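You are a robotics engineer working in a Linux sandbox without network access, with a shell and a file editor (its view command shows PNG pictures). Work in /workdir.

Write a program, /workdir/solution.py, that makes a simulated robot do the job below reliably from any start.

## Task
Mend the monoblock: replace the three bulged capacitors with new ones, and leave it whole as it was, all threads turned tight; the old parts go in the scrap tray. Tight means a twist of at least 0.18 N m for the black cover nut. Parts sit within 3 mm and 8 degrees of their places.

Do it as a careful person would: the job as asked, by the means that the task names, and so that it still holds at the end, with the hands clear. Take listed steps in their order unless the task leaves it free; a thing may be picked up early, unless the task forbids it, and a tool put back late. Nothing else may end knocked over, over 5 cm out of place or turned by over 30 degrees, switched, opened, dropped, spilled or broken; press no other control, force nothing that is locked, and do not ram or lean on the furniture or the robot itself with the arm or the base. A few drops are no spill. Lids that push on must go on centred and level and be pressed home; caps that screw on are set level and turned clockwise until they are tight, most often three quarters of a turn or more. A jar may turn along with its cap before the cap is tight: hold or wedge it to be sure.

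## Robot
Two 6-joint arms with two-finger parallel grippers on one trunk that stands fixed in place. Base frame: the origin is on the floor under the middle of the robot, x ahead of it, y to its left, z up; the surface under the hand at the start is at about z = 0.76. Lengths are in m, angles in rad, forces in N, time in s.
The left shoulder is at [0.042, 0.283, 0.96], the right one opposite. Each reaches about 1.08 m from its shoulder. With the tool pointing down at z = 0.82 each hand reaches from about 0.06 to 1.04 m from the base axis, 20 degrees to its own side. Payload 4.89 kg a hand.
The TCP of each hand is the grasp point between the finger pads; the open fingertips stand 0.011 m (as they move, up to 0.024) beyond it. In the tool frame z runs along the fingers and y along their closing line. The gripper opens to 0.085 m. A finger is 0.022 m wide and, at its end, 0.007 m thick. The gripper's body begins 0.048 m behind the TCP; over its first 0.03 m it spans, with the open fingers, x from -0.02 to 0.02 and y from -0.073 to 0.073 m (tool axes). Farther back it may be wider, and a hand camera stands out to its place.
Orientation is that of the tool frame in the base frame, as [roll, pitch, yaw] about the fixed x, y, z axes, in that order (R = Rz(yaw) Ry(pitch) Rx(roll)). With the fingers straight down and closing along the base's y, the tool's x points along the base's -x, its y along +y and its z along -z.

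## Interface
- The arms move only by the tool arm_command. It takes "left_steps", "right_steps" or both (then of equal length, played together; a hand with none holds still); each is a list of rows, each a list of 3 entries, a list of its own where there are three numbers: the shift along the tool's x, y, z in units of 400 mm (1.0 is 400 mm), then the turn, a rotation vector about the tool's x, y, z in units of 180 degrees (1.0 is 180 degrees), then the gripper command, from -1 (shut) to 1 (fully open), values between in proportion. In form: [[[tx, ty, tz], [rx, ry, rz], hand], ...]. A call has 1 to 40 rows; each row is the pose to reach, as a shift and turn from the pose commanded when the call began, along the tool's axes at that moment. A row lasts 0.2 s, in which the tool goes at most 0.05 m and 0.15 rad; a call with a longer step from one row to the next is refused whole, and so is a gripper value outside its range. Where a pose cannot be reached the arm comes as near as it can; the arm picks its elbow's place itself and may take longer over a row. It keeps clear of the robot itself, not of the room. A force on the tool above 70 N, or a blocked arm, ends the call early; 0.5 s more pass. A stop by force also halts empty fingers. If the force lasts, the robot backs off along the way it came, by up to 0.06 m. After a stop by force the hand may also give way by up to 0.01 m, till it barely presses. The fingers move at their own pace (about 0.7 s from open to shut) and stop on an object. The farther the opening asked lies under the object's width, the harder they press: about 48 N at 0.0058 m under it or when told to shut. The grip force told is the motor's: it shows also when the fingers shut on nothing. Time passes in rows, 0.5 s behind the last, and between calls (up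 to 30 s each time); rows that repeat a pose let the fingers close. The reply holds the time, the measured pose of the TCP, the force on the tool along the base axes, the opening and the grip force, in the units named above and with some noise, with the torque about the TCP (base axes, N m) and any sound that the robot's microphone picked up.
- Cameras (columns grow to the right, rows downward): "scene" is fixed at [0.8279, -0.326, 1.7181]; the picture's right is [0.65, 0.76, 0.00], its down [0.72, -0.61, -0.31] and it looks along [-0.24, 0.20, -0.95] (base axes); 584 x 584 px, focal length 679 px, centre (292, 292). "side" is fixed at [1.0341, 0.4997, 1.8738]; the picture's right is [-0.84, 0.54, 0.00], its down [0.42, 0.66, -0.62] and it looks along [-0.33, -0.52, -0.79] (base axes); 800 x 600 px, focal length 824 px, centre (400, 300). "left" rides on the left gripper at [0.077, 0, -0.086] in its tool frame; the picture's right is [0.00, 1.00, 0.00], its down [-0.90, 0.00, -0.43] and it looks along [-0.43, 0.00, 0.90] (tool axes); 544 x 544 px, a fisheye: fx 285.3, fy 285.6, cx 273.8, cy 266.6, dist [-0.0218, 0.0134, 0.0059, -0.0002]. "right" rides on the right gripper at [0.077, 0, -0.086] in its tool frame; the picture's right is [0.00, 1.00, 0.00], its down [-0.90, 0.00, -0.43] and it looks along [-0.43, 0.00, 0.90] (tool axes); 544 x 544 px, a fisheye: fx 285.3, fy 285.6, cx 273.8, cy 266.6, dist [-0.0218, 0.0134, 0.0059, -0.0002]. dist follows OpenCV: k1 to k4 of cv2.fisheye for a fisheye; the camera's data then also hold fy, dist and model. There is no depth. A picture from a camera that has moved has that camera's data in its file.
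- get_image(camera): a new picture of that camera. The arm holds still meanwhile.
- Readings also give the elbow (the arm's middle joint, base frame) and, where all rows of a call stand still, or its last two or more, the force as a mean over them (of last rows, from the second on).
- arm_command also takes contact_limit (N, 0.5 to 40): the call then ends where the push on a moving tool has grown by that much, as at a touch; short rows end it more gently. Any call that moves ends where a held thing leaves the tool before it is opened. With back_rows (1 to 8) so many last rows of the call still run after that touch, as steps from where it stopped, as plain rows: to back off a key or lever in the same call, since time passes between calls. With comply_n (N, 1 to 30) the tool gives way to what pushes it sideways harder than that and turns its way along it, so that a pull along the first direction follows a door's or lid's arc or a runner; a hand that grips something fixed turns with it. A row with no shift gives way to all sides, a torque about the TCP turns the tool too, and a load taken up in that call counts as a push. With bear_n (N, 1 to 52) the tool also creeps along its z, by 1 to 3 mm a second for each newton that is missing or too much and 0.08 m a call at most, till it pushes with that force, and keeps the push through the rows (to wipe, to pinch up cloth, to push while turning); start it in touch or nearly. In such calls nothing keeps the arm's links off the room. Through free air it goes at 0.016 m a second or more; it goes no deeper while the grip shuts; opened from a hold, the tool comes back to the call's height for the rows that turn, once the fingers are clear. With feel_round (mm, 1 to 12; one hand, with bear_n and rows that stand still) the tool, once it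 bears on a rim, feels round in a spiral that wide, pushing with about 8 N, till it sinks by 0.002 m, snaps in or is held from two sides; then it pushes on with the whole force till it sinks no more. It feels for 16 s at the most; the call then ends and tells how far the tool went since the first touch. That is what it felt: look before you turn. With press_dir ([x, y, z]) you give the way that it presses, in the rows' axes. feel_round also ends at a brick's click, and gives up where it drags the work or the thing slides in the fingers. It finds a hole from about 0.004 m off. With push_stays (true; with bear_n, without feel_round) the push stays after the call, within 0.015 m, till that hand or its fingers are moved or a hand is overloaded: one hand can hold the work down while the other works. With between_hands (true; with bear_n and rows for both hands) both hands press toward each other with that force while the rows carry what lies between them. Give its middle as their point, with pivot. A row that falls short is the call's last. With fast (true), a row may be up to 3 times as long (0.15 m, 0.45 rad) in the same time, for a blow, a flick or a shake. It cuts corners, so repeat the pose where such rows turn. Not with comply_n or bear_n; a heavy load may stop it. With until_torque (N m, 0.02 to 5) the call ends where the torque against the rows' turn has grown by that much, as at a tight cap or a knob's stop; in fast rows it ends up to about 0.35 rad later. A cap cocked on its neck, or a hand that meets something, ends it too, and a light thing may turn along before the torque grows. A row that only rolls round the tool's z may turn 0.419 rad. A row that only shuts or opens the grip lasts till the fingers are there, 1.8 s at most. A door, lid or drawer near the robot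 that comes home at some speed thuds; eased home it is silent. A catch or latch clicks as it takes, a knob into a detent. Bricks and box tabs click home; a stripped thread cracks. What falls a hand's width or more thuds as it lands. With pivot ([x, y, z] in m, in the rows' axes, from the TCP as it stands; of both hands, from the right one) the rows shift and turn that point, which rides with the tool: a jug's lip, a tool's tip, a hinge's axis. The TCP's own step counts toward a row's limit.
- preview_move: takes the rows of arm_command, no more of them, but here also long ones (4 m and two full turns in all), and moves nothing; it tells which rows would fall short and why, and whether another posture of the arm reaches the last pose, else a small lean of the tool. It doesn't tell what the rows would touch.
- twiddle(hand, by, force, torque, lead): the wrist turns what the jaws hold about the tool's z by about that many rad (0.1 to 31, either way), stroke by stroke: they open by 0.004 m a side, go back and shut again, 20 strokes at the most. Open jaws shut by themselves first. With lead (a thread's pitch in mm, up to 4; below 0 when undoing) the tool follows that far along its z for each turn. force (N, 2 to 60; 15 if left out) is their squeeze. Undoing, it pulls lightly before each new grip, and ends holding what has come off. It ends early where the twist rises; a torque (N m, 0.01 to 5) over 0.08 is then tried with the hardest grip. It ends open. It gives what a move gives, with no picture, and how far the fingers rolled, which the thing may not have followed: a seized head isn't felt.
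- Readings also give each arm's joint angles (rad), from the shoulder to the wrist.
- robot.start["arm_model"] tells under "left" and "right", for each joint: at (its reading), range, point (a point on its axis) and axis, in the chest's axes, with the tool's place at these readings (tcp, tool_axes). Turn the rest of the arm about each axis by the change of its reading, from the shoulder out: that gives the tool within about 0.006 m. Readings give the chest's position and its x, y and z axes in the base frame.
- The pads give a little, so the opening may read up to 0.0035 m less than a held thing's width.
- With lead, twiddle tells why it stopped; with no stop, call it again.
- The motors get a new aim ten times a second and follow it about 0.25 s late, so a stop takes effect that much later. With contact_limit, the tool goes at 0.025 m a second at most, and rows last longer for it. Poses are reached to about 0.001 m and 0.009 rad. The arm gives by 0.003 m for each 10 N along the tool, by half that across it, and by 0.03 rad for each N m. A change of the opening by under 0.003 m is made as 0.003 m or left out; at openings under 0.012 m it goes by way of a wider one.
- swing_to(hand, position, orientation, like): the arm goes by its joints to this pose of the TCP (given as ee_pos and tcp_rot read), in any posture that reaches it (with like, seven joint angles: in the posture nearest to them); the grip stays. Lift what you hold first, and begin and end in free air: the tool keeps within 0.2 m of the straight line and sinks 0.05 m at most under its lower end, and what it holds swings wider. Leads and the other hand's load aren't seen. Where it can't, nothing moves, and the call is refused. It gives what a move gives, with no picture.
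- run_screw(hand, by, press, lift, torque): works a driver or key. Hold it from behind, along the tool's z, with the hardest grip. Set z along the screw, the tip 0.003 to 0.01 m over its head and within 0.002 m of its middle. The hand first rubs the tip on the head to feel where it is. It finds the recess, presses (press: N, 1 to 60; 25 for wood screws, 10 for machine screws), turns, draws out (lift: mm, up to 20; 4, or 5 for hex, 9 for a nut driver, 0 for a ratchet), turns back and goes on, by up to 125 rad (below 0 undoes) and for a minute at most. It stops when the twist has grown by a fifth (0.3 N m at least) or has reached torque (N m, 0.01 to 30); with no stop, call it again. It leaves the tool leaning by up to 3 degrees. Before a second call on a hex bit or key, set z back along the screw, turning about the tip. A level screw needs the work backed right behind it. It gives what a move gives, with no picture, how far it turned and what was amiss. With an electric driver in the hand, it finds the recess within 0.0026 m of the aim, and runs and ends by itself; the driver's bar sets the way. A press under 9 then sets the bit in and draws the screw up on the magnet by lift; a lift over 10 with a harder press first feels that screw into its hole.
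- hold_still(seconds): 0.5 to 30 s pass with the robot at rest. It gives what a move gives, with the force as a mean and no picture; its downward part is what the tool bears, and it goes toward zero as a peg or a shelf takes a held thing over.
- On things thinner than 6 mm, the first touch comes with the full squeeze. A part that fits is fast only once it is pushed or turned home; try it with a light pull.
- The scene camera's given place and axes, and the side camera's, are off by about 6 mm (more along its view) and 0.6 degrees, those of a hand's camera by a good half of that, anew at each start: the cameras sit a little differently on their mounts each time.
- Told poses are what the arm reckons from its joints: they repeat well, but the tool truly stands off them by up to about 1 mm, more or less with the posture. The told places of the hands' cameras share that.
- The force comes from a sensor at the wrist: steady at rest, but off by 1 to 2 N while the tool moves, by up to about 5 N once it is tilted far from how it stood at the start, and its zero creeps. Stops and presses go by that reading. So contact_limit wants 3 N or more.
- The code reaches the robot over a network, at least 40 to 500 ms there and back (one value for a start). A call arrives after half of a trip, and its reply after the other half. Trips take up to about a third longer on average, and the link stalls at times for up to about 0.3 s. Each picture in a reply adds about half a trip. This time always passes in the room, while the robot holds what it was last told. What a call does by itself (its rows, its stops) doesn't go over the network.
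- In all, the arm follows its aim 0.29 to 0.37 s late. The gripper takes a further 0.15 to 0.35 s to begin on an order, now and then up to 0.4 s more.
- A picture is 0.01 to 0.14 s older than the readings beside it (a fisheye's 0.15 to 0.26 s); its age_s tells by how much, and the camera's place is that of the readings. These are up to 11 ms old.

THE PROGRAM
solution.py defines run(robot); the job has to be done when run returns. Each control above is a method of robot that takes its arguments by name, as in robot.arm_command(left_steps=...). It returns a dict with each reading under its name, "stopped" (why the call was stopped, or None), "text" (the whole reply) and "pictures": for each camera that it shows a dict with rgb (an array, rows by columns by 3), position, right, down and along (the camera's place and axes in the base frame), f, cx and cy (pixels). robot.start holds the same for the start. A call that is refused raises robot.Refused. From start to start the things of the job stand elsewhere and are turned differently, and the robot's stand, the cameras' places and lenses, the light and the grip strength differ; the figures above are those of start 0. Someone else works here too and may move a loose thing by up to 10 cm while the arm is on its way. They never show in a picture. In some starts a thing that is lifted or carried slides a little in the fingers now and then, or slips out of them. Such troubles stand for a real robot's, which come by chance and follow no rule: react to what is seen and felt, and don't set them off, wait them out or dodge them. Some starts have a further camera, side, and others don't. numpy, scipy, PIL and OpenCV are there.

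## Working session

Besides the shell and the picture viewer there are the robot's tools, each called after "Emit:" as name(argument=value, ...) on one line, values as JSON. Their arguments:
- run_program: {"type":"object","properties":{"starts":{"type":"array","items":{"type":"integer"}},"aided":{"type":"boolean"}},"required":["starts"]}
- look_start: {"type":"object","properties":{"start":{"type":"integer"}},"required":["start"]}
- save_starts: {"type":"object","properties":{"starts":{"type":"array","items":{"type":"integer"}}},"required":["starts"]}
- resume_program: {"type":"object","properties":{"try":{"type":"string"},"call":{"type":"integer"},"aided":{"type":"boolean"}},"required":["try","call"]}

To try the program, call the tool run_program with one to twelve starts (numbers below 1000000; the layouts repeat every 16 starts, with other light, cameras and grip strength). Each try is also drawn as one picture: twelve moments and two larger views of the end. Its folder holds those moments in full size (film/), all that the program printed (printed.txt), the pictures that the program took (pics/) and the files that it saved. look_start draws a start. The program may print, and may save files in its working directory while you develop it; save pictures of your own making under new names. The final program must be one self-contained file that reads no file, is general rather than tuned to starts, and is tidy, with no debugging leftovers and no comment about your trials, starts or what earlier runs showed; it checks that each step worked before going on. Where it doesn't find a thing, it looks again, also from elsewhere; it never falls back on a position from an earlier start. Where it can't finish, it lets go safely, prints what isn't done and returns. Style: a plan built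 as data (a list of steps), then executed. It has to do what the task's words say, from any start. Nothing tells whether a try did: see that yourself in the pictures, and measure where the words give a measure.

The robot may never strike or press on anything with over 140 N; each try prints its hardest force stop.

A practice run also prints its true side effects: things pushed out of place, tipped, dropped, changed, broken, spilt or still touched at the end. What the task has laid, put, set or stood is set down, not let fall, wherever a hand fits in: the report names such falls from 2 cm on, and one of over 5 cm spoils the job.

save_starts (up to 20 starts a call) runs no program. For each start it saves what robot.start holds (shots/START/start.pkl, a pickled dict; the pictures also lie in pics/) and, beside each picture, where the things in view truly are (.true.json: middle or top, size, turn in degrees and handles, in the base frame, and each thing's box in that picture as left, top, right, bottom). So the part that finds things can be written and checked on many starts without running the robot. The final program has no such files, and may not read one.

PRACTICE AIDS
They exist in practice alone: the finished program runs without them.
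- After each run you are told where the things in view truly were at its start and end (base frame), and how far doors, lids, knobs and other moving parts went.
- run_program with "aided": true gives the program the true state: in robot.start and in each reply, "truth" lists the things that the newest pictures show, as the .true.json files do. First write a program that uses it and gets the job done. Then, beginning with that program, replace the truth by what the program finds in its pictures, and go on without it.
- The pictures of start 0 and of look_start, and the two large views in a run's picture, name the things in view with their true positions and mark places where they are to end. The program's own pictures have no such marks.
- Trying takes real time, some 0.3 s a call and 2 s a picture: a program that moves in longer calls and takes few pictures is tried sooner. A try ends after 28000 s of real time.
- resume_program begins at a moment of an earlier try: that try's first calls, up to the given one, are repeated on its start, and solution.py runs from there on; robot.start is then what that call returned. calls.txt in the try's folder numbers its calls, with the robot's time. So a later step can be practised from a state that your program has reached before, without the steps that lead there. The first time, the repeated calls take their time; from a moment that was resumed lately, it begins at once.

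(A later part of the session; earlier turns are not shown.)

```bash
cd /workdir/dev && cat e_things.py
```

```text
# ---------------------------------------------------------------- things

def post(radius, top, x=0.0, y=0.0):
    return radius, radius, top, x, y, radius


def walls(half_x, half_y, top, thick):
    return ([(thick / 2, half_y, top, side * (half_x - thick / 2)) for side in (-1, 1)]
            + [(half_x, thick / 2, top, 0.0, side * (half_y - thick / 2)) for side in (-1, 1)])


def axial_frame(place, axis, across=-UP):
    """The frame of a round thing: z along its axis, x as near as can be to across."""
    y = np.cross(axis, across)
    y = unit(y if np.linalg.norm(y) > 0.1 else np.cross(axis, [1, 0, 0]))
    return pose(place, np.stack([np.cross(y, axis), y, axis], 1))


def on_its_side(radius, yaw, hold):
    """The frame of a round thing that lies on the origin, with the hand that holds it above."""
    return axial_frame(UP * radius, heading(yaw)) @ flat_pose(0, 0, 0, -bearing(hold[2, :3]))


STUDS, PEGS, SOCKETS, ROW = (-0.083, 0.083), (-0.068, 0.068), (0.042, 0.0, -0.042), 0.022
CIRCUIT, LID, STUD_TOP, FOAM_TOP = 0.022, 0.076, 0.083, 0.013


class Thing:
    """A thing that stands flat; its frame is at its foot. The first of its looks is what it is sought by."""

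    name, looks, shape = "", [], []
    width = grip_height = clear_height = 0.0
    least_match, play = GOOD_MATCH, 0.003

    def __init__(self, seat=None):
        self.frame, self.seat, self.mounted = None, seat, seat is not None
        self.fallen, self.misses = False, 0

    def solids(self):
        return [block(self.frame, *solid) for solid in self.shape]

    def balls(self):
        half_x, half_y, top = self.shape[0][:3]
        size = half_x - 0.002 if self.looks[0].radius else (half_x - 0.002, half_y - 0.002)
        rim = Prism("", size, 0, count=max(12, int((half_x + half_y) / 0.003))).points
        return np.vstack([np.c_[rim + UP * z, np.full(len(rim), 0.002)] for z in np.linspace(0.002, top, int(top / 0.02) + 2)])

    def middle(self):
        return carry(self.frame, UP * self.looks[0].high)

    def held_looks(self):
        return self.looks

    def drop(self, frame):
        self.frame, self.mounted, self.fallen = flat_pose(*frame[:3, 3], yaw_of(frame)), False, True

    def refit(self, views, frame, width=0.006, askew=False):
        return fit(views, self.looks, frame, (0.01, 0.01, 0.012, 0.3, 0.3, 0.1) if askew else (0.01, 0.01, 0.001, 0, 0, 0.1), width)

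    def search(self, views, room, centre, reach, count=4):
        """Where the pictures show such a thing: frames and matches. What has fallen may lie askew on anything."""
        board = room.bench + BOARD_HEIGHT
        levels = set() if self.mounted else {room.bench, board, room.floor(centre, [self])}
        levels |= set() if self.seat is None else {board + self.seat[2, 3]}
        found = [self.refit(views, seed, 0.01) for level in levels
                 for seed in candidates(views, self.looks[0], level, centre, reach, count)]
        for level in board + np.arange(0, 0.09, 0.015) if self.fallen else ():
            for seed in candidates(views, self.looks[0], level, centre, reach, count):
                frame, match = self.refit(views, self.refit(views, seed, 0.012, True)[0], 0.005, True)
                if frame[2, 2] > 0.998:
                    frame, match = self.refit(views, flat_pose(*frame[:3, 3], yaw_of(frame)), 0.003)
                found.append((frame, 0.85 * match * (room.bench - 0.002 < frame[2, 3] < board + 0.1 and frame[2, 2] > 0.8)))
        return found

    def find(self, views, room, centre=None, reach=0.13, outside=()):
        """Updates its frame from the pictures; tells whether they show it, outside the solids given."""
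        known = self.frame
        found = self.search(views, room, known[:3, 3] if centre is None else centre, reach)
        if known is not None:
            frame, match = self.refit(views, known)
            found.append((frame, 1.15 * match))
        rivals = [*outside, *(other.solids()[0] for other in room.things if other is not self and other.frame is not None
                              and other.looks[0].colour == self.looks[0].colour)]
        found = [(frame, match) for frame, match in found if match > self.least_match and room.holds(frame[:3, 3])
                 and all(outline_distance(rival, frame[:3, 3]) > 0.002 for rival in rivals)]
        if found:
            self.frame = self.steadied(max(found, key=lambda one: one[1])[0], views, room)
        return bool(found)

    def steadied(self, frame, views, room):
        """The frame turned by halves to the way the thing was known to face."""
        facing = 0.0 if self.frame is None else yaw_of(self.frame)
        return frame @ flat_pose(0, 0, 0, np.pi * (abs(wrap(yaw_of(frame) - facing)) > QUARTER))

    def span(self, grasp):
        return self.width

    def resting(self, yaw, hold):
        """Its frame when a hand that holds it so has set it down on the origin."""
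        return flat_pose(0, 0, 0, yaw)

    def grasp(self, yaw, tilt):
        """A tool pose in its frame that takes it from above."""
        return backed(pose(UP * (self.grip_height + 0.006 * abs(tilt)), fingers_down(yaw, tilt)), tip_depth(self.width))

    def grasps(self):
        """The ways to take it, and what each costs."""
        ways = grid((QUARTER, -QUARTER), (0, 0.1, -0.1, 0.2, -0.2))
        return np.array([self.grasp(yaw, tilt) for yaw, tilt in ways]), 3 * np.abs(ways[:, 1])


class Board(Thing):
    """Its shape takes in the floor space before the bench, past either end, where furniture stands."""

    name = "job board"
    looks = [Prism("teal", (0.115, 0.37), 0, BOARD_HEIGHT, count=160)]
    shape = [(0.115, 0.37, BOARD_HEIGHT)] + [(0.5, 0.4, 0.28, -0.75, y) for y in (-0.97, 0.97)]


class Foam(Thing):
    name = "foam strip"

    def __init__(self, half_length):
        super().__init__()
        self.looks = [Prism("pink", (0.015, half_length), 0, FOAM_TOP), Prism("pink", (0.0015, half_length), FOAM_TOP, hole=True)]
        self.shape = [(0.015, half_length, FOAM_TOP)]
        self.slots = grid([0], np.linspace(0.018 - half_length, half_length - 0.018, int(half_length / 0.01)), [FOAM_TOP])

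    def berths(self):
        """Frames of a capacitor that stands with its pins in the slot."""
        return self.frame @ spread([Cap.upright(QUARTER), Cap.upright(-QUARTER)], self.slots)


class Tray(Thing):
    name = "scrap tray"
    looks = [Prism("yellow", (0.0745, 0.0475), 0, 0.025, count=80)]
    shape = [(0.075, 0.0475, 0.004)] + walls(0.075, 0.0475, 0.025, 0.004)
    floor = grid(np.arange(-0.066, 0.067, 0.002), np.arange(-0.038, 0.039, 0.002), [0.004])
    filled = 0

    def contents(self, views):
        """The points of its floor, 2 mm apart, that something lies on."""
        points = carry(self.frame, self.floor + UP * Cap.RADIUS)
        seen = np.array([view.sample(view.usable, points) for view in views]) > 0
        yellow = np.array([view.sample(shade(view, "yellow"), points) for view in views]) * seen
        return self.floor[seen.any(0) & (yellow.max(0) < 0.55 * np.percentile(yellow.max(0), 60))]


class Chassis(Thing):
    name = "chassis"
    looks = ([Prism("green", (0.06, 0.095), 0.03, count=80, sides=(0, 2)), Prism("black", (0.06, 0.1), 0.03, count=100, sides=(1, 3))]
             + [Prism("green", 0.017, CIRCUIT + 0.0006, x=ROW, y=y, hole=True, count=14) for y in SOCKETS])
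    shape = ([(0.065, 0.1, CIRCUIT), (0.065, 0.108, 0.018), (0.0135, 0.046, 0.038, -0.038, -0.042), (0.0135, 0.026, 0.026, -0.039, 0.045)]
             + walls(0.065, 0.1, 0.03, 0.004) + [post(0.0045, STUD_TOP, y=y) for y in STUDS] + [post(0.004, 0.062, ROW, y) for y in PEGS])

    def socket(self, views, y):
        """A capacitor's seat in an empty socket, with x toward the socket's white half."""
        ways = heading(np.arange(36) * np.pi / 18)
        points = carry(self.frame, np.vstack([ways * r for r in (0.009, 0.012, 0.015)]) + (ROW, y, CIRCUIT))
        green = np.max([view.sample(shade(view, "green"), points) * view.sample(view.usable, points) for view in views], 0)
        mark = -np.clip(green, 0, 0.6).reshape(3, -1).mean(0) @ ways / len(ways)
        if np.linalg.norm(mark) < 0.06:
            raise Trouble("the white mark of a socket is not to be seen")
        return axial_frame((ROW, y, CIRCUIT + Cap.HALF), -UP, heading(bearing(mark) - wrap(bearing(mark), QUARTER)))

    def rests(self, y):
        """Tool poses in which shut fingers bear on the bare strip beside a socket, and the lever that each gives."""
        ways = grid((-0.002, -0.012, -0.017, -0.022), np.arange(-0.048, 0.09, 0.012), np.arange(12) * np.pi / 6,
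                    (-0.35, -0.5, -0.65, -0.8, 0.45, 0.65))
        edges = grid((-1, 1), (-1, 1)) * (0.065, 0.1)
        levers = ((0.4 * np.abs(edges) + np.abs(ways[:, None, :2] - edges)) / np.abs(edges - (ROW, y))).min((1, 2))
        tools = [pose((x, y, CIRCUIT), fingers_down(yaw, tilt)) @ pose((0.011 * np.sign(tilt), 0, -tip_depth(0))) for x, y, yaw, tilt in ways]
        return self.frame @ np.array(tools)[levers > 0.72], levers[levers > 0.72]


class Cover(Thing):
    name = "cover"
    looks = [Prism("red", (0.065, 0.1), 0, 0.046, count=80)]
    shape = [(0.065, 0.1, 0.046), (0.006, 0.04, 0.066)] + [(0.013, 0.095, 0.051, x) for x in (-0.051, 0.051)]
    width, grip_height, clear_height = 0.012, 0.051, 0.053


class Bar(Thing):
    name = "hold-down bar"
    looks = [Prism("white", (0.009, 0.076), 0, 0.005, count=80)] + [Prism("white", 0.003, 0.005, y=y, hole=True, count=20) for y in PEGS]
    shape = [(0.009, 0.076, 0.005), (0.004, 0.035, 0.017)]
    width, grip_height, clear_height = 0.008, 0.0072, 0.008

    def refit(self, views, frame, width=0.006, askew=False):
        """The note and the chassis's sides are as white as the bar, but lack its plain ends with a hole in each."""
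        frame, match = super().refit(views, frame, width, askew)
        rings = heading(np.arange(12) * np.pi / 6) * vec(0.0012, 0.0025, 0.0047, 0.006)[:, None, None]
        end = np.vstack([*rings + (0, PEGS[1], 0), grid(np.linspace(-0.006, 0.006, 5), np.linspace(0.043, 0.061, 10), [0])])
        points, shown = carry(frame, end * [[[1, 1, 0]], [[1, -1, 0]]] + UP * 0.005), np.zeros(2)
        for view in views:
            inner, outer, plain = np.split(view.sample(shade(view, "white"), points), [24, 48], 1)
            hole = np.percentile(outer, 12, axis=1) - np.percentile(inner, 12, axis=1)
            shown = np.maximum(shown, hole * (plain.std(1) < 0.13 * plain.mean(1)) * view.sample(view.usable, points).all(1))
        return frame, match * (1.0 if self.mounted else np.clip(shown / 0.2, 0, 1).mean())

    def search(self, views, room, centre, reach, count=4):
        """It is also sought by its two holes."""
        found, level = super().search(views, room, centre, reach, count), room.bench + BOARD_HEIGHT
        chart, ring = Chart(centre, reach + PEGS[1], 0.001), np.abs(np.hypot(*np.indices((13, 13)) - 6) - 5.3) < 1
        plane = chart.plane(level + 0.005)
        flats = [view.sample(shade(view, "white"), plane) * view.sample(view.usable, plane) for view in views]
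        score = np.max([cv2.erode(flat, ring.astype(np.uint8)) - cv2.blur(flat, (4, 4)) for flat in flats], 0)
        holes = chart.place(np.argwhere((score == ndimage.maximum_filter(score, 7)) & (score > 0.3)), level)
        return found + [self.refit(views, flat_pose(*(a + b) / 2, bearing(a - b) + QUARTER), 0.002) for a, b in combinations(holes, 2)
                        if not self.mounted and abs(np.linalg.norm(a - b) - np.ptp(PEGS)) < 0.003]

    def grasps(self):
        ways = grid((QUARTER, -QUARTER), np.arange(-4, 5) / 10, (0, 0.02, -0.02))
        return np.array([shifted(self.grasp(yaw, tilt), (0, y, 0)) for yaw, tilt, y in ways]), np.abs(ways) @ (0, 3, 30)


class Nut(Thing):
    """A knurled head on a narrow collar. One that has fallen over is turned back a quarter at a time."""

    RADIUS, COLLAR, HEAD = 0.012, 0.0048, 0.0094
    FLIP = pose(UP * 2 * HEAD, spin([np.pi, 0, 0]))
    name = "cover nut"
    looks = [Prism("black", RADIUS, COLLAR, 0.014)]
    shape = [post(RADIUS, 0.014)]
    width, grip_height, clear_height = 2 * RADIUS, 0.004, 0.007
    least_match = 0.6

    def search(self, views, room, centre, reach, count=4):
        """A fallen one is also sought on its head, and on its edge, where the collar hides some of its outline."""
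        found = super().search(views, room, centre, reach, count)
        for level in {room.bench + BOARD_HEIGHT, room.floor(centre, [self])} if self.fallen else ():
            for seed in candidates(views, self.looks[0], level, centre, reach, count):
                for way in [-UP, *heading(np.arange(4) * np.pi / 4)]:
                    frame = axial_frame(seed[:3, 3] + UP * self.HEAD, way) @ pose(-UP * self.HEAD)
                    frame, match = self.refit(views, self.refit(views, frame, 0.012, True)[0], 0.004, True)
                    found.append((frame, match * (1.2 if abs(frame[2, 2]) < 0.2 else 0.85)))
        return found

    def steadied(self, frame, views, room):
        """The collar's side shows in the head's height where it lies, and in its outline where it stands on edge."""
        def collar_shows(frame):
            rim = carry(frame, heading(np.arange(12) * np.pi / 6) * 0.006 + UP * 0.0015)
            return sum((np.clip(view.sample(shade(view, "black"), rim), 0.3, 0.9) - 0.9) @ view.sample(view.usable, rim) for view in views)

        if not self.fallen:
            return frame
        if abs(frame[2, 2]) < 0.8:
            return max((frame, frame @ self.FLIP), key=collar_shows)
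        head = carry(frame, UP * self.HEAD)
        upright = not 0 < head[2] - room.floor(head, [self]) < self.HEAD - self.COLLAR / 2
        return frame if upright == (frame[2, 2] > 0) else frame @ self.FLIP

    def resting(self, yaw, hold):
        if hold[2, 2] < 0:
            return super().resting(yaw, hold)
        return on_its_side(self.RADIUS, yaw, hold) @ pose(-UP * self.HEAD)

    def top_grasps(self, tilts):
        ways = grid(np.arange(24) * np.pi / 12, tilts)
        return np.array([self.grasp(yaw, tilt) for yaw, tilt in ways]), np.abs(ways[:, 1])

    def grasps(self):
        grasps, costs = self.top_grasps(np.arange(-4, 5) * 0.15)
        from_below = [self.FLIP @ pose(UP * 0.011, fingers_down(yaw, side * np.pi / 4)) @ pose((0.004 * side, 0, -tip_depth(self.width)))
                      for yaw, side in grid(np.arange(24) * np.pi / 12, (1, -1))]
        return np.concatenate([grasps, from_below]), vec(costs, np.full(len(from_below), 3))


def cap_grasp(azimuth, lean, side, along, depth):
    """A tool pose in a capacitor's frame that closes across it; at lean 0 the fingers point the way of the pins."""
    out = heading(azimuth)
    z, x = UP * np.cos(lean) + out * np.sin(lean), side * (out * np.cos(lean) - UP * np.sin(lean))
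    return pose(UP * along + z * (depth - tip_depth(Cap.width)), np.stack([x, np.cross(z, x), z], 1))


class Cap(Thing):
    """A capacitor. Its frame is in the middle of its can, with z along the pins and x toward the stripe."""

    RADIUS, HALF, PINS = 0.0125, 0.015, 0.007
    width, clear_height = 2 * RADIUS, PINS
    play = 0.006

    def __init__(self, colour, seat=None):
        super().__init__(seat)
        self.name, self.least_match = ("new capacitor", GOOD_MATCH) if colour == "blue" else ("bulged capacitor", 0.38)
        self.looks = [Prism(colour, self.RADIUS, -self.HALF, self.HALF, count=32)]
        self.face = Prism(colour, 0.0085, -self.HALF, hole=True, count=24)
        self.tries = 0

    @classmethod
    def upright(cls, yaw):
        """Its frame where the can stands on the origin."""
        return axial_frame(UP * cls.HALF, -UP, heading(yaw))

    def resting(self, yaw, hold):
        """On its side, or on its pins if it is held by the top."""
        return shifted(self.upright(yaw + QUARTER), UP * self.PINS) if hold[2, 2] > 0.75 else on_its_side(self.RADIUS, yaw, hold)

    @property
    def standing(self):
        return self.frame[2, 2] < -0.9

    def solids(self):
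        upright = abs(self.frame[2, 2])
        flat = np.sqrt(max(0.0, 1 - upright ** 2))
        frame = flat_pose(*self.frame[:3, 3], float(bearing(self.frame[:3, 2])))
        top = self.HALF * upright + self.RADIUS * flat + self.PINS * max(0.0, self.frame[2, 2])
        return [block(frame, self.HALF * flat + self.RADIUS * upright, self.RADIUS, top, rounding=self.RADIUS * upright)]

    def balls(self):
        rim = heading(np.arange(10) * np.pi / 5) * (self.RADIUS - 0.003)
        points = np.vstack([rim + UP * z for z in (-0.012, 0, 0.012)] + [UP * (self.HALF + self.PINS - 0.003)])
        return np.c_[points, np.full(len(points), 0.003)]

    def middle(self):
        return self.frame[:3, 3]

    def held_looks(self):
        return self.looks + [self.face]

    def drop(self, frame):
        self.frame, self.mounted = frame, False

    def refit(self, views, frame, width=0.006):
        """Its outline has to show and to match. The side of one that stands is in shadow, so its top counts too;
        a brown one that lies has to be brown all over, since the bench's grain can mimic its outline."""
        can, slack = self.looks[0], (0.005, 0.005, 0.005, 0.3, 0.3, 0)
        frame, match = fit(views, [can], frame, slack, width)
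        ways = np.tile(can.normals, (5, 1))
        side = ways * self.RADIUS + UP * np.repeat(np.linspace(-0.011, 0.011, 5), len(can.normals))[:, None]
        if abs(frame[2, 2]) > 0.75:
            top = Prism(can.colour, self.RADIUS, np.sign(frame[2, 2]) * self.HALF, count=64)
            frame, match = fit(views, [can, top], frame, slack, 0.003)
        elif can.colour == "brown":
            lit = carry(frame, side[ways @ frame[2, :3] > 0.3])
            match *= min(np.mean(np.max([view.sample(shade(view, "brown"), lit) for view in views], 0) > 0.45) / 0.5, 1)
        shown = sum(view.sample(view.usable, carry(frame, 1.4 * side)).mean() ** 4 for view in views)
        return frame, match * min(shown / 1.8, 1)

    def search(self, views, room, centre, reach, count=4):
        blob, found, tried = Prism(self.looks[0].colour, 0.0135, 0), [], []
        ways = [UP, *heading(np.arange(4) * np.pi / 4), *unit(heading(np.arange(4) * QUARTER) + 1.4 * UP)]
        for seed in [s for rise in (0.016, 0.036, 0.056) for s in candidates(views, blob, room.bench + rise, centre, reach, count, room.holds)]:
            near = [view for view in views if room.in_sight(view, seed[:3, 3])]
            near = sorted(near, key=lambda view: np.linalg.norm(view.eye - seed[:3, 3]))[:5]
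            place = fit(near, self.looks, seed, (0.01, 0.01, 0.015, 0, 0, 0), 0.012)[0][:3, 3]
            new = all(np.linalg.norm(place - other) > 0.008 for other in tried)
            if new and len(near) > 1 and room.bench < place[2] < room.floor(place) + 0.05:
                tried.append(place)
                found.append(max((self.refit(near, axial_frame(place, way)) for way in ways), key=lambda one: one[1]))
        found.sort(key=lambda one: -one[1])
        return [one for k, one in enumerate(found) if all(apart(one[0], better) > 0.018 for better, _ in found[:k])]

    def steadied(self, frame, views, room):
        return frame

    def side_grasps(self, leans, sides, alongs, depths):
        """Ways to take it across the can, from no flatter than the gripper allows, and what each costs."""
        ways = grid(np.arange(24) * np.pi / 12, leans, sides, alongs, depths)
        grasps = np.array([cap_grasp(*way) for way in ways])
        tools = self.frame @ grasps
        cant, steep = np.abs(tools[:, 2, 1]), -tools[:, 2, 2]
        costs = 1.5 * cant + 0.3 * (1 - steep) + 15 * np.abs(ways[:, 3] - alongs[0]) + 250 * np.abs(ways[:, 4] - depths[0])
        good = (cant < 0.52) & (steep > 0.6)
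        return grasps[good], costs[good]

    def top_grasps(self):
        return self.side_grasps((0, 0.06, 0.12, 0.2), (1, -1), (0.007,), (0,))

    def slanted_grasps(self):
        """Ways to take it so that it can be stood on its pins."""
        return self.side_grasps((0.91, 0.82), (1,), (0, -0.002), (0.005, 0.004))

    def end_grasps(self):
        """Ways to take it by its two ends, above the pins."""
        ways = grid(np.arange(-4, 5) * 0.13, (1, -1), (0, 0.005, -0.005), (0, 0.1, -0.1))
        frames = [pose(axes=np.stack([side * np.cross(UP, heading(turn)), side * UP, heading(turn)], 1))
                  @ pose((offset, 0, -0.0068), spin([cant, 0, 0])) @ pose(-UP * tip_depth(2 * self.HALF)) for turn, side, offset, cant in ways]
        return np.array(frames), 0.7 + np.abs(ways) @ (1, 0, 40, 5)

    def grasps(self):
        """Ways to take it so that it can be laid on its side."""
        grasps, costs = self.side_grasps(QUARTER + np.arange(-4, 5) * 0.2, (1, -1), (0, 0.005, -0.005), (0.006, 0.0035, 0.0015))
        if abs(self.frame[2, 2]) > 0.3:
            return grasps, costs
        return tuple(np.concatenate(both) for both in zip((grasps, costs), self.end_grasps()))

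    def span(self, grasp):
        return 2 * self.HALF if abs(grasp[2, 1]) > 0.7 else self.width

    def read_ends(self, views, room):
        """Points its frame along the pins: the other end has a bare metal disc. Levels it where it lies or stands."""
        place, pins = self.frame[:3, 3], self.frame[:3, 2]
        views = [view for view in views if room.in_sight(view, place)]
        if abs(pins[2]) < 0.2 or abs(pins[2]) > 0.99:
            pins = unit(pins * [1, 1, 0]) if abs(pins[2]) < 0.2 else UP
            slack = (0.002, 0.002, 0.002, 0, 0, 0.1 * (pins[2] == 0))
            self.frame = fit(views, self.looks, axial_frame(place, pins), slack, 0.002, np.eye(3))[0]
        ring, evidence = heading(np.arange(24) * np.pi / 12), 0.0
        for view in views:
            eye = carry(inverse(self.frame), view.eye)
            end = UP * np.sign(eye[2]) * self.HALF
            points, square = carry(self.frame, np.vstack([ring * 0.0107, ring * 0.005]) + end), abs(unit(eye - end)[2])
            if square > 0.25 and view.sample(view.usable, points).all():
                outer, inner = np.median(view.sample(shade(view, self.looks[0].colour), points).reshape(2, -1), 1)
                evidence -= np.sign(eye[2]) * square * np.clip(outer, 0, 1) * (0.6 - inner / max(outer, 0.1))
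        self.frame = axial_frame(self.frame[:3, 3], self.frame[:3, 2] * (1 if evidence >= 0 else -1))

    def read_stripe(self, views, frame):
        """The frame turned so that its x points at the white mark on the top, or None if that doesn't show."""
        angles = np.radians(np.arange(360))
        points = carry(frame, np.vstack([heading(angles) * r for r in (0.0098, 0.0105, 0.0112)]) - UP * self.HALF)
        total, weight = np.zeros(360), np.zeros(360)
        for view in views:
            square = -unit(carry(inverse(frame), view.eye))[2]
            blue = view.sample(shade(view, "blue"), points).reshape(3, -1).mean(0)
            if square > 0.3 and np.median(blue) > 0.25:
                seen = square * view.sample(view.usable, points).reshape(3, -1).min(0)
                total, weight = total + seen * np.clip(1 - blue / np.median(blue), -0.2, 1), weight + seen
        pale, offset = total / (weight + 0.05), np.abs(wrap(angles))
        kernel = (offset < 0.45) / np.mean(offset < 0.45) - ((offset > 0.6) & (offset < 1.0)) / np.mean((offset > 0.6) & (offset < 1.0))
        score = np.array([pale @ np.roll(kernel, k) for k in range(360)]) / 360
        if score.max() < 0.4:
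            return None
        offset = wrap(angles - angles[np.argmax(score)])
        mark = np.clip(2 * pale - 0.5, 0, 1) * (np.abs(offset) < 0.8)
        return frame @ flat_pose(0, 0, 0, angles[np.argmax(score)] + mark @ offset / mark.sum())
```

```bash
cd /workdir/dev && cat f_skills.py h_run.py
```

```text
# ---------------------------------------------------------------- handling

class Worker:
    """Both arms at the bench: going, looking, picking up and setting down."""

    def __init__(self, robot, things):
        self.link = Link(robot)
        self.hands = self.right, self.left = Hand(self.link, "right"), Hand(self.link, "left")
        self.room = Room(0.76, things)
        self.dice = np.random.default_rng(0)

    def other(self, hand):
        return self.left if hand is self.right else self.right

    def nearest(self, point):
        return min(self.hands, key=lambda hand: np.linalg.norm(point - hand.chain.base))

    def park(self, hand):
        place = pose(self.room.parking(hand.chain.base[1]), fingers_down())
        if apart(hand.aim, place) > 0.02:
            self.go(hand, place, alone=False)

    def go(self, hand, goal, alone=True):
        other = self.other(hand)
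        if alone:
            self.park(other)
        if np.linalg.norm(hand.aim[:3, 3] - hand.now[:3, 3]) > 0.002 and abs(hand.push) < 3:
            hand.aim = pose(hand.now[:3, 3], hand.aim[:3, :3])
        way = [hand.aim] + route(self.room, hand, goal, arm_balls(other, other.now, other.width))
        if stopped := hand.play(way[1:]):
            reached = np.argmin(np.abs(np.array(way) - hand.now).sum((1, 2)))
            hand.slide(way[max(reached - 1, 0)], 0.01)
            raise Trouble(f"the {hand.side} arm was stopped on its way: {stopped}")

    # ---- looking

    def circle(self, hand, point, rise):
        """Pictures of a point from three sides."""
        if not hand.held:
            hand.opening = 0.085
        above = pose(point + UP * rise, fingers_down(hand.facing(point)))
        for _ in range(30):
            above = hand.chain.within_reach(above, 0.006)
            tools = [swivelled(above, above[:3, 3], turn) for turn in np.linspace(-2, 2, 11)]
            if self.room.clearance(tools, hand.balls()).min() > 0.012:
                break
            above = shifted(above, UP * 0.008)
        if abs(wrap(yaw_of(hand.aim) - yaw_of(tools[0]))) > abs(wrap(yaw_of(hand.aim) - yaw_of(tools[-1]))):
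            tools.reverse()
        self.go(hand, tools[0])
        views = [hand.look()]
        for part in (tools[1:6], tools[6:]):
            hand.play(part + part[-1:])
            views.append(hand.look())
        for view in views if hand.held else []:
            view.hide_load(hand.load_balls())
        return views

    def locate(self, hand, thing, spot=None, rise=0.05, outside=()):
        """Finds a thing from close by, above a spot of it. If it is not where it was, it is sought from higher up,
        and what shows from there counts only once a close look bears it out."""
        last, refuted = thing.frame, []
        for higher in (0.0, 0.07, 0.14):
            for afar in (higher, 0.0, 0.0):
                known = thing.frame
                views = self.circle(hand, thing.middle() if spot is None else carry(known, spot), rise + afar)
                if not thing.find(views, self.room, reach=0.13 + afar, outside=[*outside, *refuted]):
                    break
                if not afar and np.linalg.norm((thing.frame - known)[:3, 3]) < 0.025:
                    return views
            refuted += [] if thing.frame is last else [block(thing.frame, *post(0.015, 0))]
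            thing.frame = last
        raise Trouble(f"the {thing.name} is not to be seen")

    def sight(self, thing, view):
        """The thing's frame as one picture shows it; None if it is not where it is known to be."""
        frame, match = fit([view], thing.looks, thing.frame, (0.005, 0.005, 0.0001, 0, 0, 0.05), 0.006, np.eye(3))
        return frame if match > 0.6 * GOOD_MATCH and apart(frame, thing.frame) < thing.play * (1 + thing.fallen) else None

    def check_hold(self, hand):
        """Measures how the held thing sits in the fingers. Returns the picture."""
        view, slack = hand.look(), (0.003, 0.0002, 0.0015, 0.003, 0.04, 0.003)
        frame, match = fit([view], hand.held.held_looks(), view.tool @ hand.hold, slack, 0.006, view.tool[:3, :3])
        if match > GOOD_MATCH:
            hand.hold = inverse(view.tool) @ frame
        return view

    # ---- picking up

    def choose(self, hands, thing, grasps, costs, sequel=None, least=0.0005):
        """The cheapest clear way to take a thing, for which the sequel finds a way on: hand, grasp, opening."""
        options = []
        spans = np.array([thing.span(grasp) for grasp in grasps])
        for rank, hand in enumerate(hands):
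            for span in np.unique(spans):
                for play, cost in ((0.013, 0.0), (0.005, 0.25)):
                    k = np.flatnonzero(spans == span)
                    tools = thing.frame @ grasps[k]
                    gaps = self.room.leeway(hand, tools, span + play, [thing], thing.clear_height + 0.016)
                    prices = (costs[k] + cost + 0.5 * rank + 120 * np.maximum(0.004 - gaps, 0)
                              + 0.03 * np.abs(hand.chain.joints(tools)[0][:, 5]) + (0.1 + 0.5 * thing.misses) * self.dice.random(len(k)))
                    options += [(price, hand, grasps[i], span + play) for price, i, gap in zip(prices, k, gaps) if gap > least]
        for _, hand, grasp, opening in sorted(options, key=lambda option: option[0])[:60]:
            if sequel is None or sequel(hand, grasp):
                return hand, grasp, opening
        return None

    def hover(self, hand, thing, grasp, opening):
        """Goes before a thing and makes sure that it is still there."""
        hand.opening = opening
        self.go(hand, backed(thing.frame @ grasp, HOVER))
        view = hand.look()
        if all(self.sight(part, view) is None for part in self.room.things if part is thing or part.mounted and thing.mounted):
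            raise Trouble(f"the {thing.name} is no longer where it was")

    def take_hold(self, hand, thing, grasp):
        """From hovering: goes in, gently, and shuts the fingers on the thing."""
        target, span = thing.frame @ grasp, thing.span(grasp)
        tips = UP * tip_depth(span)
        thing.misses += 1
        hand.settle(backed(target, HOVER), tips, 0.0012)
        blocked = hand.shift(target[:3, 2] * (HOVER - 0.022), 0.01, contact_limit=5)
        if not blocked:
            hand.settle(backed(target, 0.022), tips, 0.0006)
            blocked = hand.feel(target[:3, 2] * 0.022, 0.003)
        if blocked:
            if (target[:3, 3] - hand.now[:3, 3]) @ target[:3, 2] > 0.0025:
                raise Trouble(f"something is in the fingers' way to the {thing.name}")
            hand.shift(UP * 0.001)
        hand.unladen = hand.push
        if not hand.pinch(span):
            raise Trouble(f"the fingers did not close on the {thing.name}")
        hand.hold, thing.misses = inverse(grasp), 0
        hand.hold[[0, 2], 3] = (inverse(hand.now) @ thing.frame)[[0, 2], 3]

    def lift(self, hand, thing, by, limit=15, step=0.004):
        """Lifts what the fingers grip; lets it back if it does not come free."""
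        start, was = hand.aim, (thing.frame, thing.mounted)
        hand.held, hand.held_width, thing.frame, thing.mounted = thing, hand.width, None, False
        stopped = hand.shift(UP * by, step, contact_limit=limit)
        if stopped and not hand.heard("pop") or hand.push < hand.unladen - 8:
            hand.held, (thing.frame, thing.mounted) = None, was
            hand.slide(start, step, contact_limit=limit)
            raise Trouble(f"the {thing.name} does not come free")

    def pick(self, thing, hand, grasp, opening):
        self.hover(hand, thing, grasp, opening)
        self.take_hold(hand, thing, grasp)
        self.lift(hand, thing, thing.clear_height + 0.012)

    # ---- setting down

    def berths(self, hand, hold, opening, frames, costs, sequel=None):
        """Those of the frames at which the hand can set down a thing that it holds so, the cheapest first."""
        joints, spare = hand.chain.joints(frames @ inverse(hold))
        order = np.argsort(costs + 0.02 * np.abs(joints[:, 5] - hand.chain.joints(hand.aim)[0][5]))
        frames = frames[order[spare[order] > 0.004]]
        for batch in np.array_split(frames[:2000], min(len(frames) // 100 + 1, 20)):
            gaps = self.room.leeway(hand, pose(UP * 0.004) @ batch @ inverse(hold), opening)
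            yield from (frame for frame in batch[gaps > 0.004] if sequel is None or sequel(frame))

    def bring(self, hand, frame, above):
        """Carries the held thing to above a frame. Returns a picture of what is around it."""
        self.go(hand, hand.chain.within_reach(shifted(frame @ inverse(hand.hold), UP * above), 0.002))
        view = self.check_hold(hand)
        view.hide_load(hand.load_balls())
        return view

    def lower(self, hand, frame, clear=0.0):
        """Lowers the held thing to a frame till it bears. Returns how far above the frame that was."""
        near = shifted(frame @ inverse(hand.hold), UP * (clear + 0.005))
        hand.slide(shifted(near, (hand.aim[:3, 3] - near[:3, 3]) * [0, 0, 1]))
        hand.unladen = hand.push
        if not hand.slide(near, 0.005, contact_limit=5) and hand.push < hand.unladen + 3:
            hand.settle(near, hand.hold[:3, 3])
            hand.feel(-UP * (clear + 0.013), 0.0015, 3.0)
        return hand.load_above(frame)

    def release(self, hand, frame):
        """Opens the fingers and draws them back."""
        thing, hand.held = hand.held, None
        thing.frame = frame
        hand.relax()
        hand.grip(hand.width + 0.012)
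        hand.slide(hand.chain.within_reach(backed(hand.aim, HOVER), 0.002), 0.014)

    def set_down(self, hand, frames, costs, sequel=None, base=None, clear=0.0):
        """Sets the held thing down at one of the frames, which may lie on a base. Tells whether one would do."""
        tried, heights = [], []
        for frame in self.berths(hand, hand.hold, hand.width + 0.016, frames, costs, sequel):
            if len(tried) < 4 and all(apart(frame, other) > 0.015 for other in tried):
                tried.append(frame)
                view = self.bring(hand, frame, clear + 0.02)
                if base and (seen := self.sight(base, view)) is not None:
                    frame = seen @ inverse(base.frame) @ frame
                elif base:
                    known = base.frame
                    self.locate(hand, base)
                    if apart(known, base.frame) > 0.002:
                        raise Trouble(f"the {base.name} is no longer where it was")
                    self.bring(hand, frame, clear + 0.02)
                heights.append(self.lower(hand, frame, clear))
                level_ground = not clear and len(heights) > 1 and np.ptp(heights[-2:]) < 0.0015 and heights[-1] > -0.007
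                if abs(heights[-1]) < (0.003 if clear else 0.004) or level_ground:
                    self.release(hand, frame)
                    return True
                hand.shift(UP * 0.015)
        return False


def plan(job):
    """The job as a list of steps: what each does, and the call that does it."""
    return [
        ("find the monoblock", job.glance),
        ("look the bench over", job.survey),
        *[("unscrew a cover nut", job.unscrew, nut) for nut in job.nuts],
        ("lift off the cover", job.take_off, job.cover),
        ("lift off the hold-down bar", job.take_off, job.bar),
        *[("pull a bulged capacitor and scrap it", job.scrap, cap) for cap in job.bulged],
        *[("fit a new capacitor", job.fit_new, y) for y in SOCKETS],
        ("put the hold-down bar back", job.put_back, job.bar),
        ("put the cover back", job.put_back, job.cover),
        *[("screw a cover nut tight", job.screw_on, nut) for nut in job.nuts[::-1]],
        ("take the hands clear", job.withdraw),
    ]


def attempt(name, action, *things):
    """Tells whether the action worked, and prints why if it did not."""
    try:
        action(*things)
        return True
    except Trouble as trouble:
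        print(f"{name}: {trouble}")
        return False


def carry_out(job, name, action, *things):
    """Tries a step a few times, letting go in between. Tells whether it worked."""
    for _ in range(6):
        if attempt(name, action, *things):
            return True
        if not any(attempt("let go", job.let_go) for _ in range(3)):
            attempt("let go", job.set_down_anywhere)
    return False


def run(robot):
    job = Job(robot)
    steps = plan(job)
    while steps and carry_out(job, *steps[0]):
        steps.pop(0)
    if steps:
        attempt("take the hands clear", job.withdraw)
        print("Not done:", "; ".join(name for name, *_ in steps))
    else:
        print("The monoblock is mended.")
```

```bash
cd /workdir/dev && sed -n 1,290p g_job.py
```

```text
# ---------------------------------------------------------------- the job

SURVEY = [(-0.14, 0.27, 0.27, 0.0, 0.0), (-0.19, 0.13, 0.22, 0.1, -0.5), (-0.12, 0.03, 0.27, 0.8, 0.1),
          (-0.03, 0.27, 0.22, 1.4, -0.45), (0.0, 0.12, 0.29, 1.7, 0.45), (0.11, 0.04, 0.26, 2.8, 0.5),
          (0.10, 0.24, 0.25, 2.7, 0.1), (-0.02, 0.42, 0.25, 2.0, -0.1)]
LEAD = 0.001 / (2 * np.pi)
TIGHT = 0.27


class Job(Worker):
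    def __init__(self, robot):
        self.board, self.tray, self.foams = Board(), Tray(), [Foam(0.065), Foam(0.03)]
        self.chassis, self.cover, self.bar = Chassis(pose()), Cover(pose(UP * 0.03)), Bar(pose((ROW, 0, 0.054)))
        self.nuts = [Nut(pose((0, y, LID))) for y in STUDS]
        self.bulged = [Cap("brown", shifted(Cap.upright(QUARTER), (ROW, y, CIRCUIT))) for y in SOCKETS]
        self.spares, self.views = [], []
        super().__init__(robot, [self.board, self.tray, self.chassis, self.cover, self.bar] + self.foams + self.nuts + self.bulged)

    @property
    def loose(self):
        return [cap for cap in self.spares if not cap.mounted and cap.frame is not None]

    @property
    def fitter(self):
        """The hand that works on the capacitors."""
        return self.nearest(self.foams[0].middle())

    # ---- finding things

    def follow(self, body):
        """Puts all that is mounted where this part of the monoblock says."""
        base = body.frame @ inverse(body.seat)
        for thing in self.room.things:
            if thing.mounted:
                thing.frame = base @ thing.seat

    def find_monoblock(self, hand, spot, rise=0.05):
        """Finds it from above a spot of the chassis."""
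        body = self.cover if self.cover.mounted else self.chassis
        views = self.locate(hand, body, carry(inverse(body.seat), spot), rise)
        self.follow(body)
        return views

    def sits_home(self, thing, views):
        """Whether a part shows in its seat; one that does not is taken to have fallen."""
        if thing.mounted:
            frame, match = thing.refit(views, thing.frame)
            if match < GOOD_MATCH or np.linalg.norm((frame - thing.frame)[:3, 3]) > 0.0025:
                thing.drop(thing.frame)
        return thing.mounted

    def glance(self):
        """A first, rough place of the monoblock, from the fixed cameras."""
        names = [name for name in ("scene", "side") if name in self.link.robot.start["pictures"]]
        views = [View(self.link.call("get_image", camera=name)["pictures"][name]) for name in names]
        views += [hand.look() for hand in self.hands]
        seeds = candidates(views, self.cover.looks[0], self.room.bench + 0.042, (0.75, 0), (0.3, 0.45), 1)
        if not seeds:
            self.withdraw()
            raise Trouble("the monoblock is not to be seen")
        self.cover.frame = seeds[0]
        self.follow(self.cover)

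    def survey(self):
        """Pictures from all round with both hands: they calibrate the cameras and show where everything is."""
        room, sets, middle = self.room, [], self.chassis.frame @ pose(self.dice.normal(0, 0.005, 3))
        for hand in (self.left, self.right):
            side, views = np.sign(hand.chain.base[1]), []
            hand.opening = 0.085
            for x, y, z, yaw, tilt in SURVEY:
                axes = fingers_down(-side * yaw, tilt)
                tool = pose(carry(middle, (x, side * y, z)) - axes @ hand.camera[:3, 3], axes)
                self.go(hand, hand.chain.within_reach(tool, 0.01))
                views.append(hand.look())
            sets.append((hand, views, *calibrate(views, room.bench + 0.005)))
        room.bench, self.views = np.mean([level for *_, level in sets]), []
        for hand, views, mount, level in sets:
            hand.mount = shifted(mount, unit(np.mean([view.told[2, :3] for view in views], 0)) * (room.bench - level))
            for view in views:
                view.frame = view.told @ hand.mount
            self.views += views
        middle = self.chassis.frame[:3, 3] * [1, 1, 0] + UP * room.bench
        wanted = [(self.cover, 0.042, 0.15), (self.board, 0, 0.2)] + [(thing, 0, (0.25, 0.5)) for thing in [self.tray] + self.foams]
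        for thing in room.things:
            thing.frame = None
        for thing, height, reach in wanted:
            if not thing.find(self.views, room, middle + UP * height, reach):
                self.glance()
                raise Trouble(f"the {thing.name} is not to be seen")
        room.open_part = block(self.board.frame, 0.195, 0.59, 0, 0.06)
        self.follow(self.cover)
        self.note_spares(self.views)
        if len(self.loose) < len(SOCKETS):
            self.hunt()

    def hunt(self):
        """Looks for the new capacitors from close by."""
        views = []
        for place in carry(self.board.frame, grid((0.15, -0.03), (0.24, 0.08, -0.08, -0.24), [0.03])):
            views += self.circle(self.nearest(place), place, 0.12)
        self.note_spares(views)

    def note_spares(self, views):
        """Lists the loose new capacitors anew, and maps the clutter around them."""
        room, fitted = self.room, [cap for cap in self.spares if cap.mounted]
        room.things[:] = [thing for thing in room.things if thing not in self.spares]
        self.spares = fitted[:]
        for frame, match in Cap("blue").search(views, room, self.board.frame[:3, 3] + [0.06, 0, 0], (0.22, 0.5), 12):
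            if match > GOOD_MATCH and len(self.spares) < len(SOCKETS) and all(apart(frame, cap.frame) > 0.015 for cap in fitted):
                self.spares.append(Cap("blue"))
                self.spares[-1].frame = frame
                self.spares[-1].read_ends(views, room)
        room.things += self.spares
        room.map(self.views, self.board, self.loose)

    # ---- the cover, the bar and other loose parts

    def crowding(self, frames, rim, wish):
        """What it costs that a thing with that rim, at each of the frames, lies near the work."""
        costs = 0.3 * (frames[:, 2, 3] < self.room.bench + BOARD_HEIGHT / 2)
        for other in self.loose + self.foams + [self.chassis, self.tray]:
            gap = outline_distance(other.solids()[0], carry(frames, rim)).min(1)
            costs += 4 * np.maximum(wish * (0.4 if other in (self.chassis, self.tray) else 1) - gap, 0)
        return costs

    def put_aside(self, hand, taker=None, handy=None):
        """Sets the held part down on bare ground, out of the way; where it is handy for the taker if one is named."""
        thing, home = hand.held, (hand.now @ hand.hold)[:3, 3]
        rim = thing.balls()[:, :3]
        frames = self.room.free_spots(rim, thing.looks[0].colour, yaw_of(self.board.frame) + np.arange(4) * QUARTER, 0.012)
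        if thing is not self.cover:
            home[:2] = self.board.frame[0, 3] - 0.085, home[1] + 0.3 * (home[1] - self.chassis.frame[1, 3])
        costs = np.linalg.norm(frames[:, :3, 3] - home, axis=1) + self.crowding(frames, rim[::3], 0.16 if thing is self.cover else 0.06)
        if taker:
            costs += 10 * np.maximum(np.linalg.norm((frames[:, :3, 3] - taker.chain.base)[:, :2], axis=1) - 0.87, 0)
        if not self.set_down(hand, frames @ thing.resting(0.0, hand.hold), costs, handy):
            raise Trouble(f"there is no free place for the {thing.name}")
        if self.sight(thing, hand.look()) is None:
            self.locate(hand, thing)

    def lies_clear(self, thing):
        """Whether a part lies flat on the board or the bench, off the monoblock."""
        gap = outline_distance(self.chassis.solids()[0], carry(thing.frame, thing.balls()[:, :3])).min()
        return gap > 0 and thing.frame[2, 2] > 0.995 and thing.frame[2, 3] < self.room.bench + BOARD_HEIGHT + 0.004

    def grab(self, hands, thing):
        """Picks a part up in whatever way there is. Returns the hand."""
        if not (way := self.choose(hands, thing, *thing.grasps()) or self.choose(hands, thing, *thing.grasps(), least=-0.003)):
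            raise Trouble(f"the {thing.name} lies where the hands cannot take it")
        self.pick(thing, *way)
        return way[0]

    def clear_away(self, thing):
        """Finds a loose part, and moves it till it lies flat on bare ground."""
        def handy(frame):
            return any(self.room.leeway(hand, frame @ grasps[costs < 1], thing.width + 0.013).max() > 0.004 for hand in self.hands)

        grasps, costs = thing.grasps()
        for _ in range(4):
            self.locate(self.nearest(thing.middle()), thing, rise=0.06)
            if self.lies_clear(thing):
                thing.fallen = False
                return
            self.put_aside(self.grab([self.other(self.fitter), self.fitter], thing), handy=handy)
        raise Trouble(f"the {thing.name} does not come to lie flat")

    def fetch(self, hands, thing, grasps, costs, sequel=lambda hand, grasp: True):
        """Picks a loose part up in one of these ways, after moving it to a handier place if need be. Returns the hand."""
        def handy(frame):
            gaps = self.room.leeway(hands[0], frame @ grasps, thing.width + 0.013, lift=thing.clear_height + 0.02)
            return any(sequel(hands[0], grasp) for grasp in grasps[gaps > 0.004])

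        for _ in range(3):
            self.locate(hands[0] if hands[0].reaches(thing.middle()) else self.nearest(thing.middle()), thing)
            if self.lies_clear(thing) and (way := self.choose(hands, thing, grasps, costs, sequel)):
                self.pick(thing, *way)
                return way[0]
            self.put_aside(self.grab([hands[0], self.other(hands[0])], thing), hands[0], handy)
        raise Trouble(f"the {thing.name} cannot be gripped the right way")

    def hands_for(self, thing, frame):
        """Both hands, the one first that can best work with a part at a frame."""
        grasps, costs = thing.grasps()
        for limit in np.unique(costs):
            for hand in (self.other(self.fitter), self.fitter):
                if (hand.chain.joints(pose(UP * (thing.clear_height + 0.03)) @ frame @ grasps[costs <= limit])[1] > 0.004).any():
                    return hand, self.other(hand)
        raise Trouble(f"the {thing.name} is out of reach")

    def take_off(self, thing):
        """Lifts the cover or the bar off the monoblock."""
        if not thing.mounted:
            return self.clear_away(thing)
        views = self.find_monoblock(self.hands_for(thing, thing.frame)[0], carry(thing.seat, UP * thing.looks[0].high), 0.06)
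        if thing is self.bar:
            if not self.bar.find(views, self.room, reach=0.06):
                raise Trouble("the hold-down bar is not to be seen")
            if carry(inverse(self.chassis.frame), self.bar.middle())[0] < 0:
                self.turn_about()
        self.put_aside(self.grab(self.hands_for(thing, thing.frame), thing))

    def turn_about(self):
        """The sockets have turned out to be on the chassis's other side."""
        half_turn = flat_pose(0, 0, 0, np.pi)
        self.chassis.frame = self.chassis.frame @ half_turn
        for thing in [self.cover] + self.nuts:
            thing.seat = half_turn @ thing.seat
        self.follow(self.chassis)

    def bring_to_seat(self, hand, above):
        """Carries the held part to above its seat, following the monoblock if that has moved. Returns the seat's frame."""
        thing = hand.held
        view = self.bring(hand, self.chassis.frame @ thing.seat, above)
        if thing is not self.cover and self.sight(self.chassis, view) is None:
            self.find_monoblock(hand, thing.seat[:3, 3], 0.08)
            self.bring(hand, self.chassis.frame @ thing.seat, above)
        return self.chassis.frame @ thing.seat

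    def put_back(self, thing):
        """Sets the bar on its pegs or the cover on its studs."""
        def reaches_seat(hand, grasp):
            return self.room.leeway(hand, self.chassis.frame @ thing.seat @ grasp, thing.width + 0.012, [thing], above)[0] > 0

        if thing.fallen:
            self.clear_away(thing)
        above, spot = thing.clear_height + 0.016, thing.seat[:3, 3] * [1, 1, 0] + UP * CIRCUIT
        views = self.find_monoblock(self.hands_for(thing, self.chassis.frame @ thing.seat)[0], spot, 0.1)
        if thing is self.cover and not self.sits_home(self.bar, views):
            self.put_back(self.bar)
            raise Trouble("the hold-down bar had come off its pegs")
        hand = self.fetch(self.hands_for(thing, self.chassis.frame @ thing.seat), thing, *thing.grasps(), reaches_seat)
        for attempt in range(3):
            seat = self.bring_to_seat(hand, above)
            if 0.003 < self.lower(hand, seat, thing.clear_height) < above and attempt:
                hand.feel_round(10, 4)
            if abs(hand.load_above(seat)) < 0.003:
                self.release(hand, seat)
                thing.mounted = True
                return
            hand.shift(UP * (above - hand.load_above(seat)))
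        raise Trouble(f"the {thing.name} does not go down into its place")

    # ---- nuts

    def nut_work(self, nut):
        """Who turns a nut on its stud, how far the tool leans for that, and half the angle of a stroke."""
        frame = self.chassis.frame @ nut.seat
        near = self.nearest(frame[:3, 3])
        for tilt, half in ((0.0, 2.8), (-0.1, 1.0), (-0.2, 1.0)):
            for hand in (near, self.other(near)):
                tools = [self.nut_pose(hand, nut, frame, tilt, turn) for turn in np.linspace(-half, half, 15)]
                if (self.room.leeway(hand, tools, 0.034, [nut, self.cover, self.chassis]) > 0).all():
                    return hand, tilt, half
        raise Trouble("a cover nut is out of reach")

    def nut_pose(self, hand, nut, frame, tilt, turn):
        return flat_pose(*frame[:3, 3]) @ nut.grasp(hand.facing(frame[:3, 3]) + turn, tilt)

    def backed_off(self, nut):
        return nut.frame[2, 3] - (self.chassis.frame @ nut.seat)[2, 3]

    def wind(self, hand, nut, angle, lead=LEAD, rest=0, **options):
        """Turns the tool about the nut's axis, following the thread. Returns why it stopped early, or None."""
        start, before = hand.aim, hand.now
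        upright = start[2, 2] < -0.9995
        centre = carry(start, (0, 0, 0) if upright else hand.hold[:3, 3])
        turns = vec(np.linspace(0, angle, int(abs(angle) / (0.4 if upright else 0.14)) + 2)[1:], [angle] * rest)
        stopped = hand.play([shifted(swivelled(start, centre, turn), UP * lead * turn) for turn in turns], **options)
        if nut.frame is not None:
            nut.frame = shifted(nut.frame, UP * lead * (angle + wrap(yaw_of(hand.now) - yaw_of(before) - angle)))
        return stopped

    def regrip(self, hand, nut, angle):
        """Turns the open fingers round the nut and grips again. Returns the twist that they read while free."""
        hand.grip(nut.width + 0.009)
        free = hand.twist
        self.wind(hand, nut, angle, 0.0)
        free, hand.unladen = (free + hand.twist) / 2, hand.push
        if not hand.pinch(nut.width):
            raise Trouble("the fingers have lost the cover nut")
        return free

    def grip_nut(self, nut, sense):
        """Takes hold of a nut on its stud, at the start of a stroke in that sense."""
        hand, tilt, half = self.nut_work(nut)
        views = self.find_monoblock(hand, carry(nut.seat, UP * 0.014), 0.04)
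        frame, match = fit(views, nut.looks, nut.frame, (0.003, 0.003, 0.004, 0, 0, 0))
        if match < GOOD_MATCH:
```

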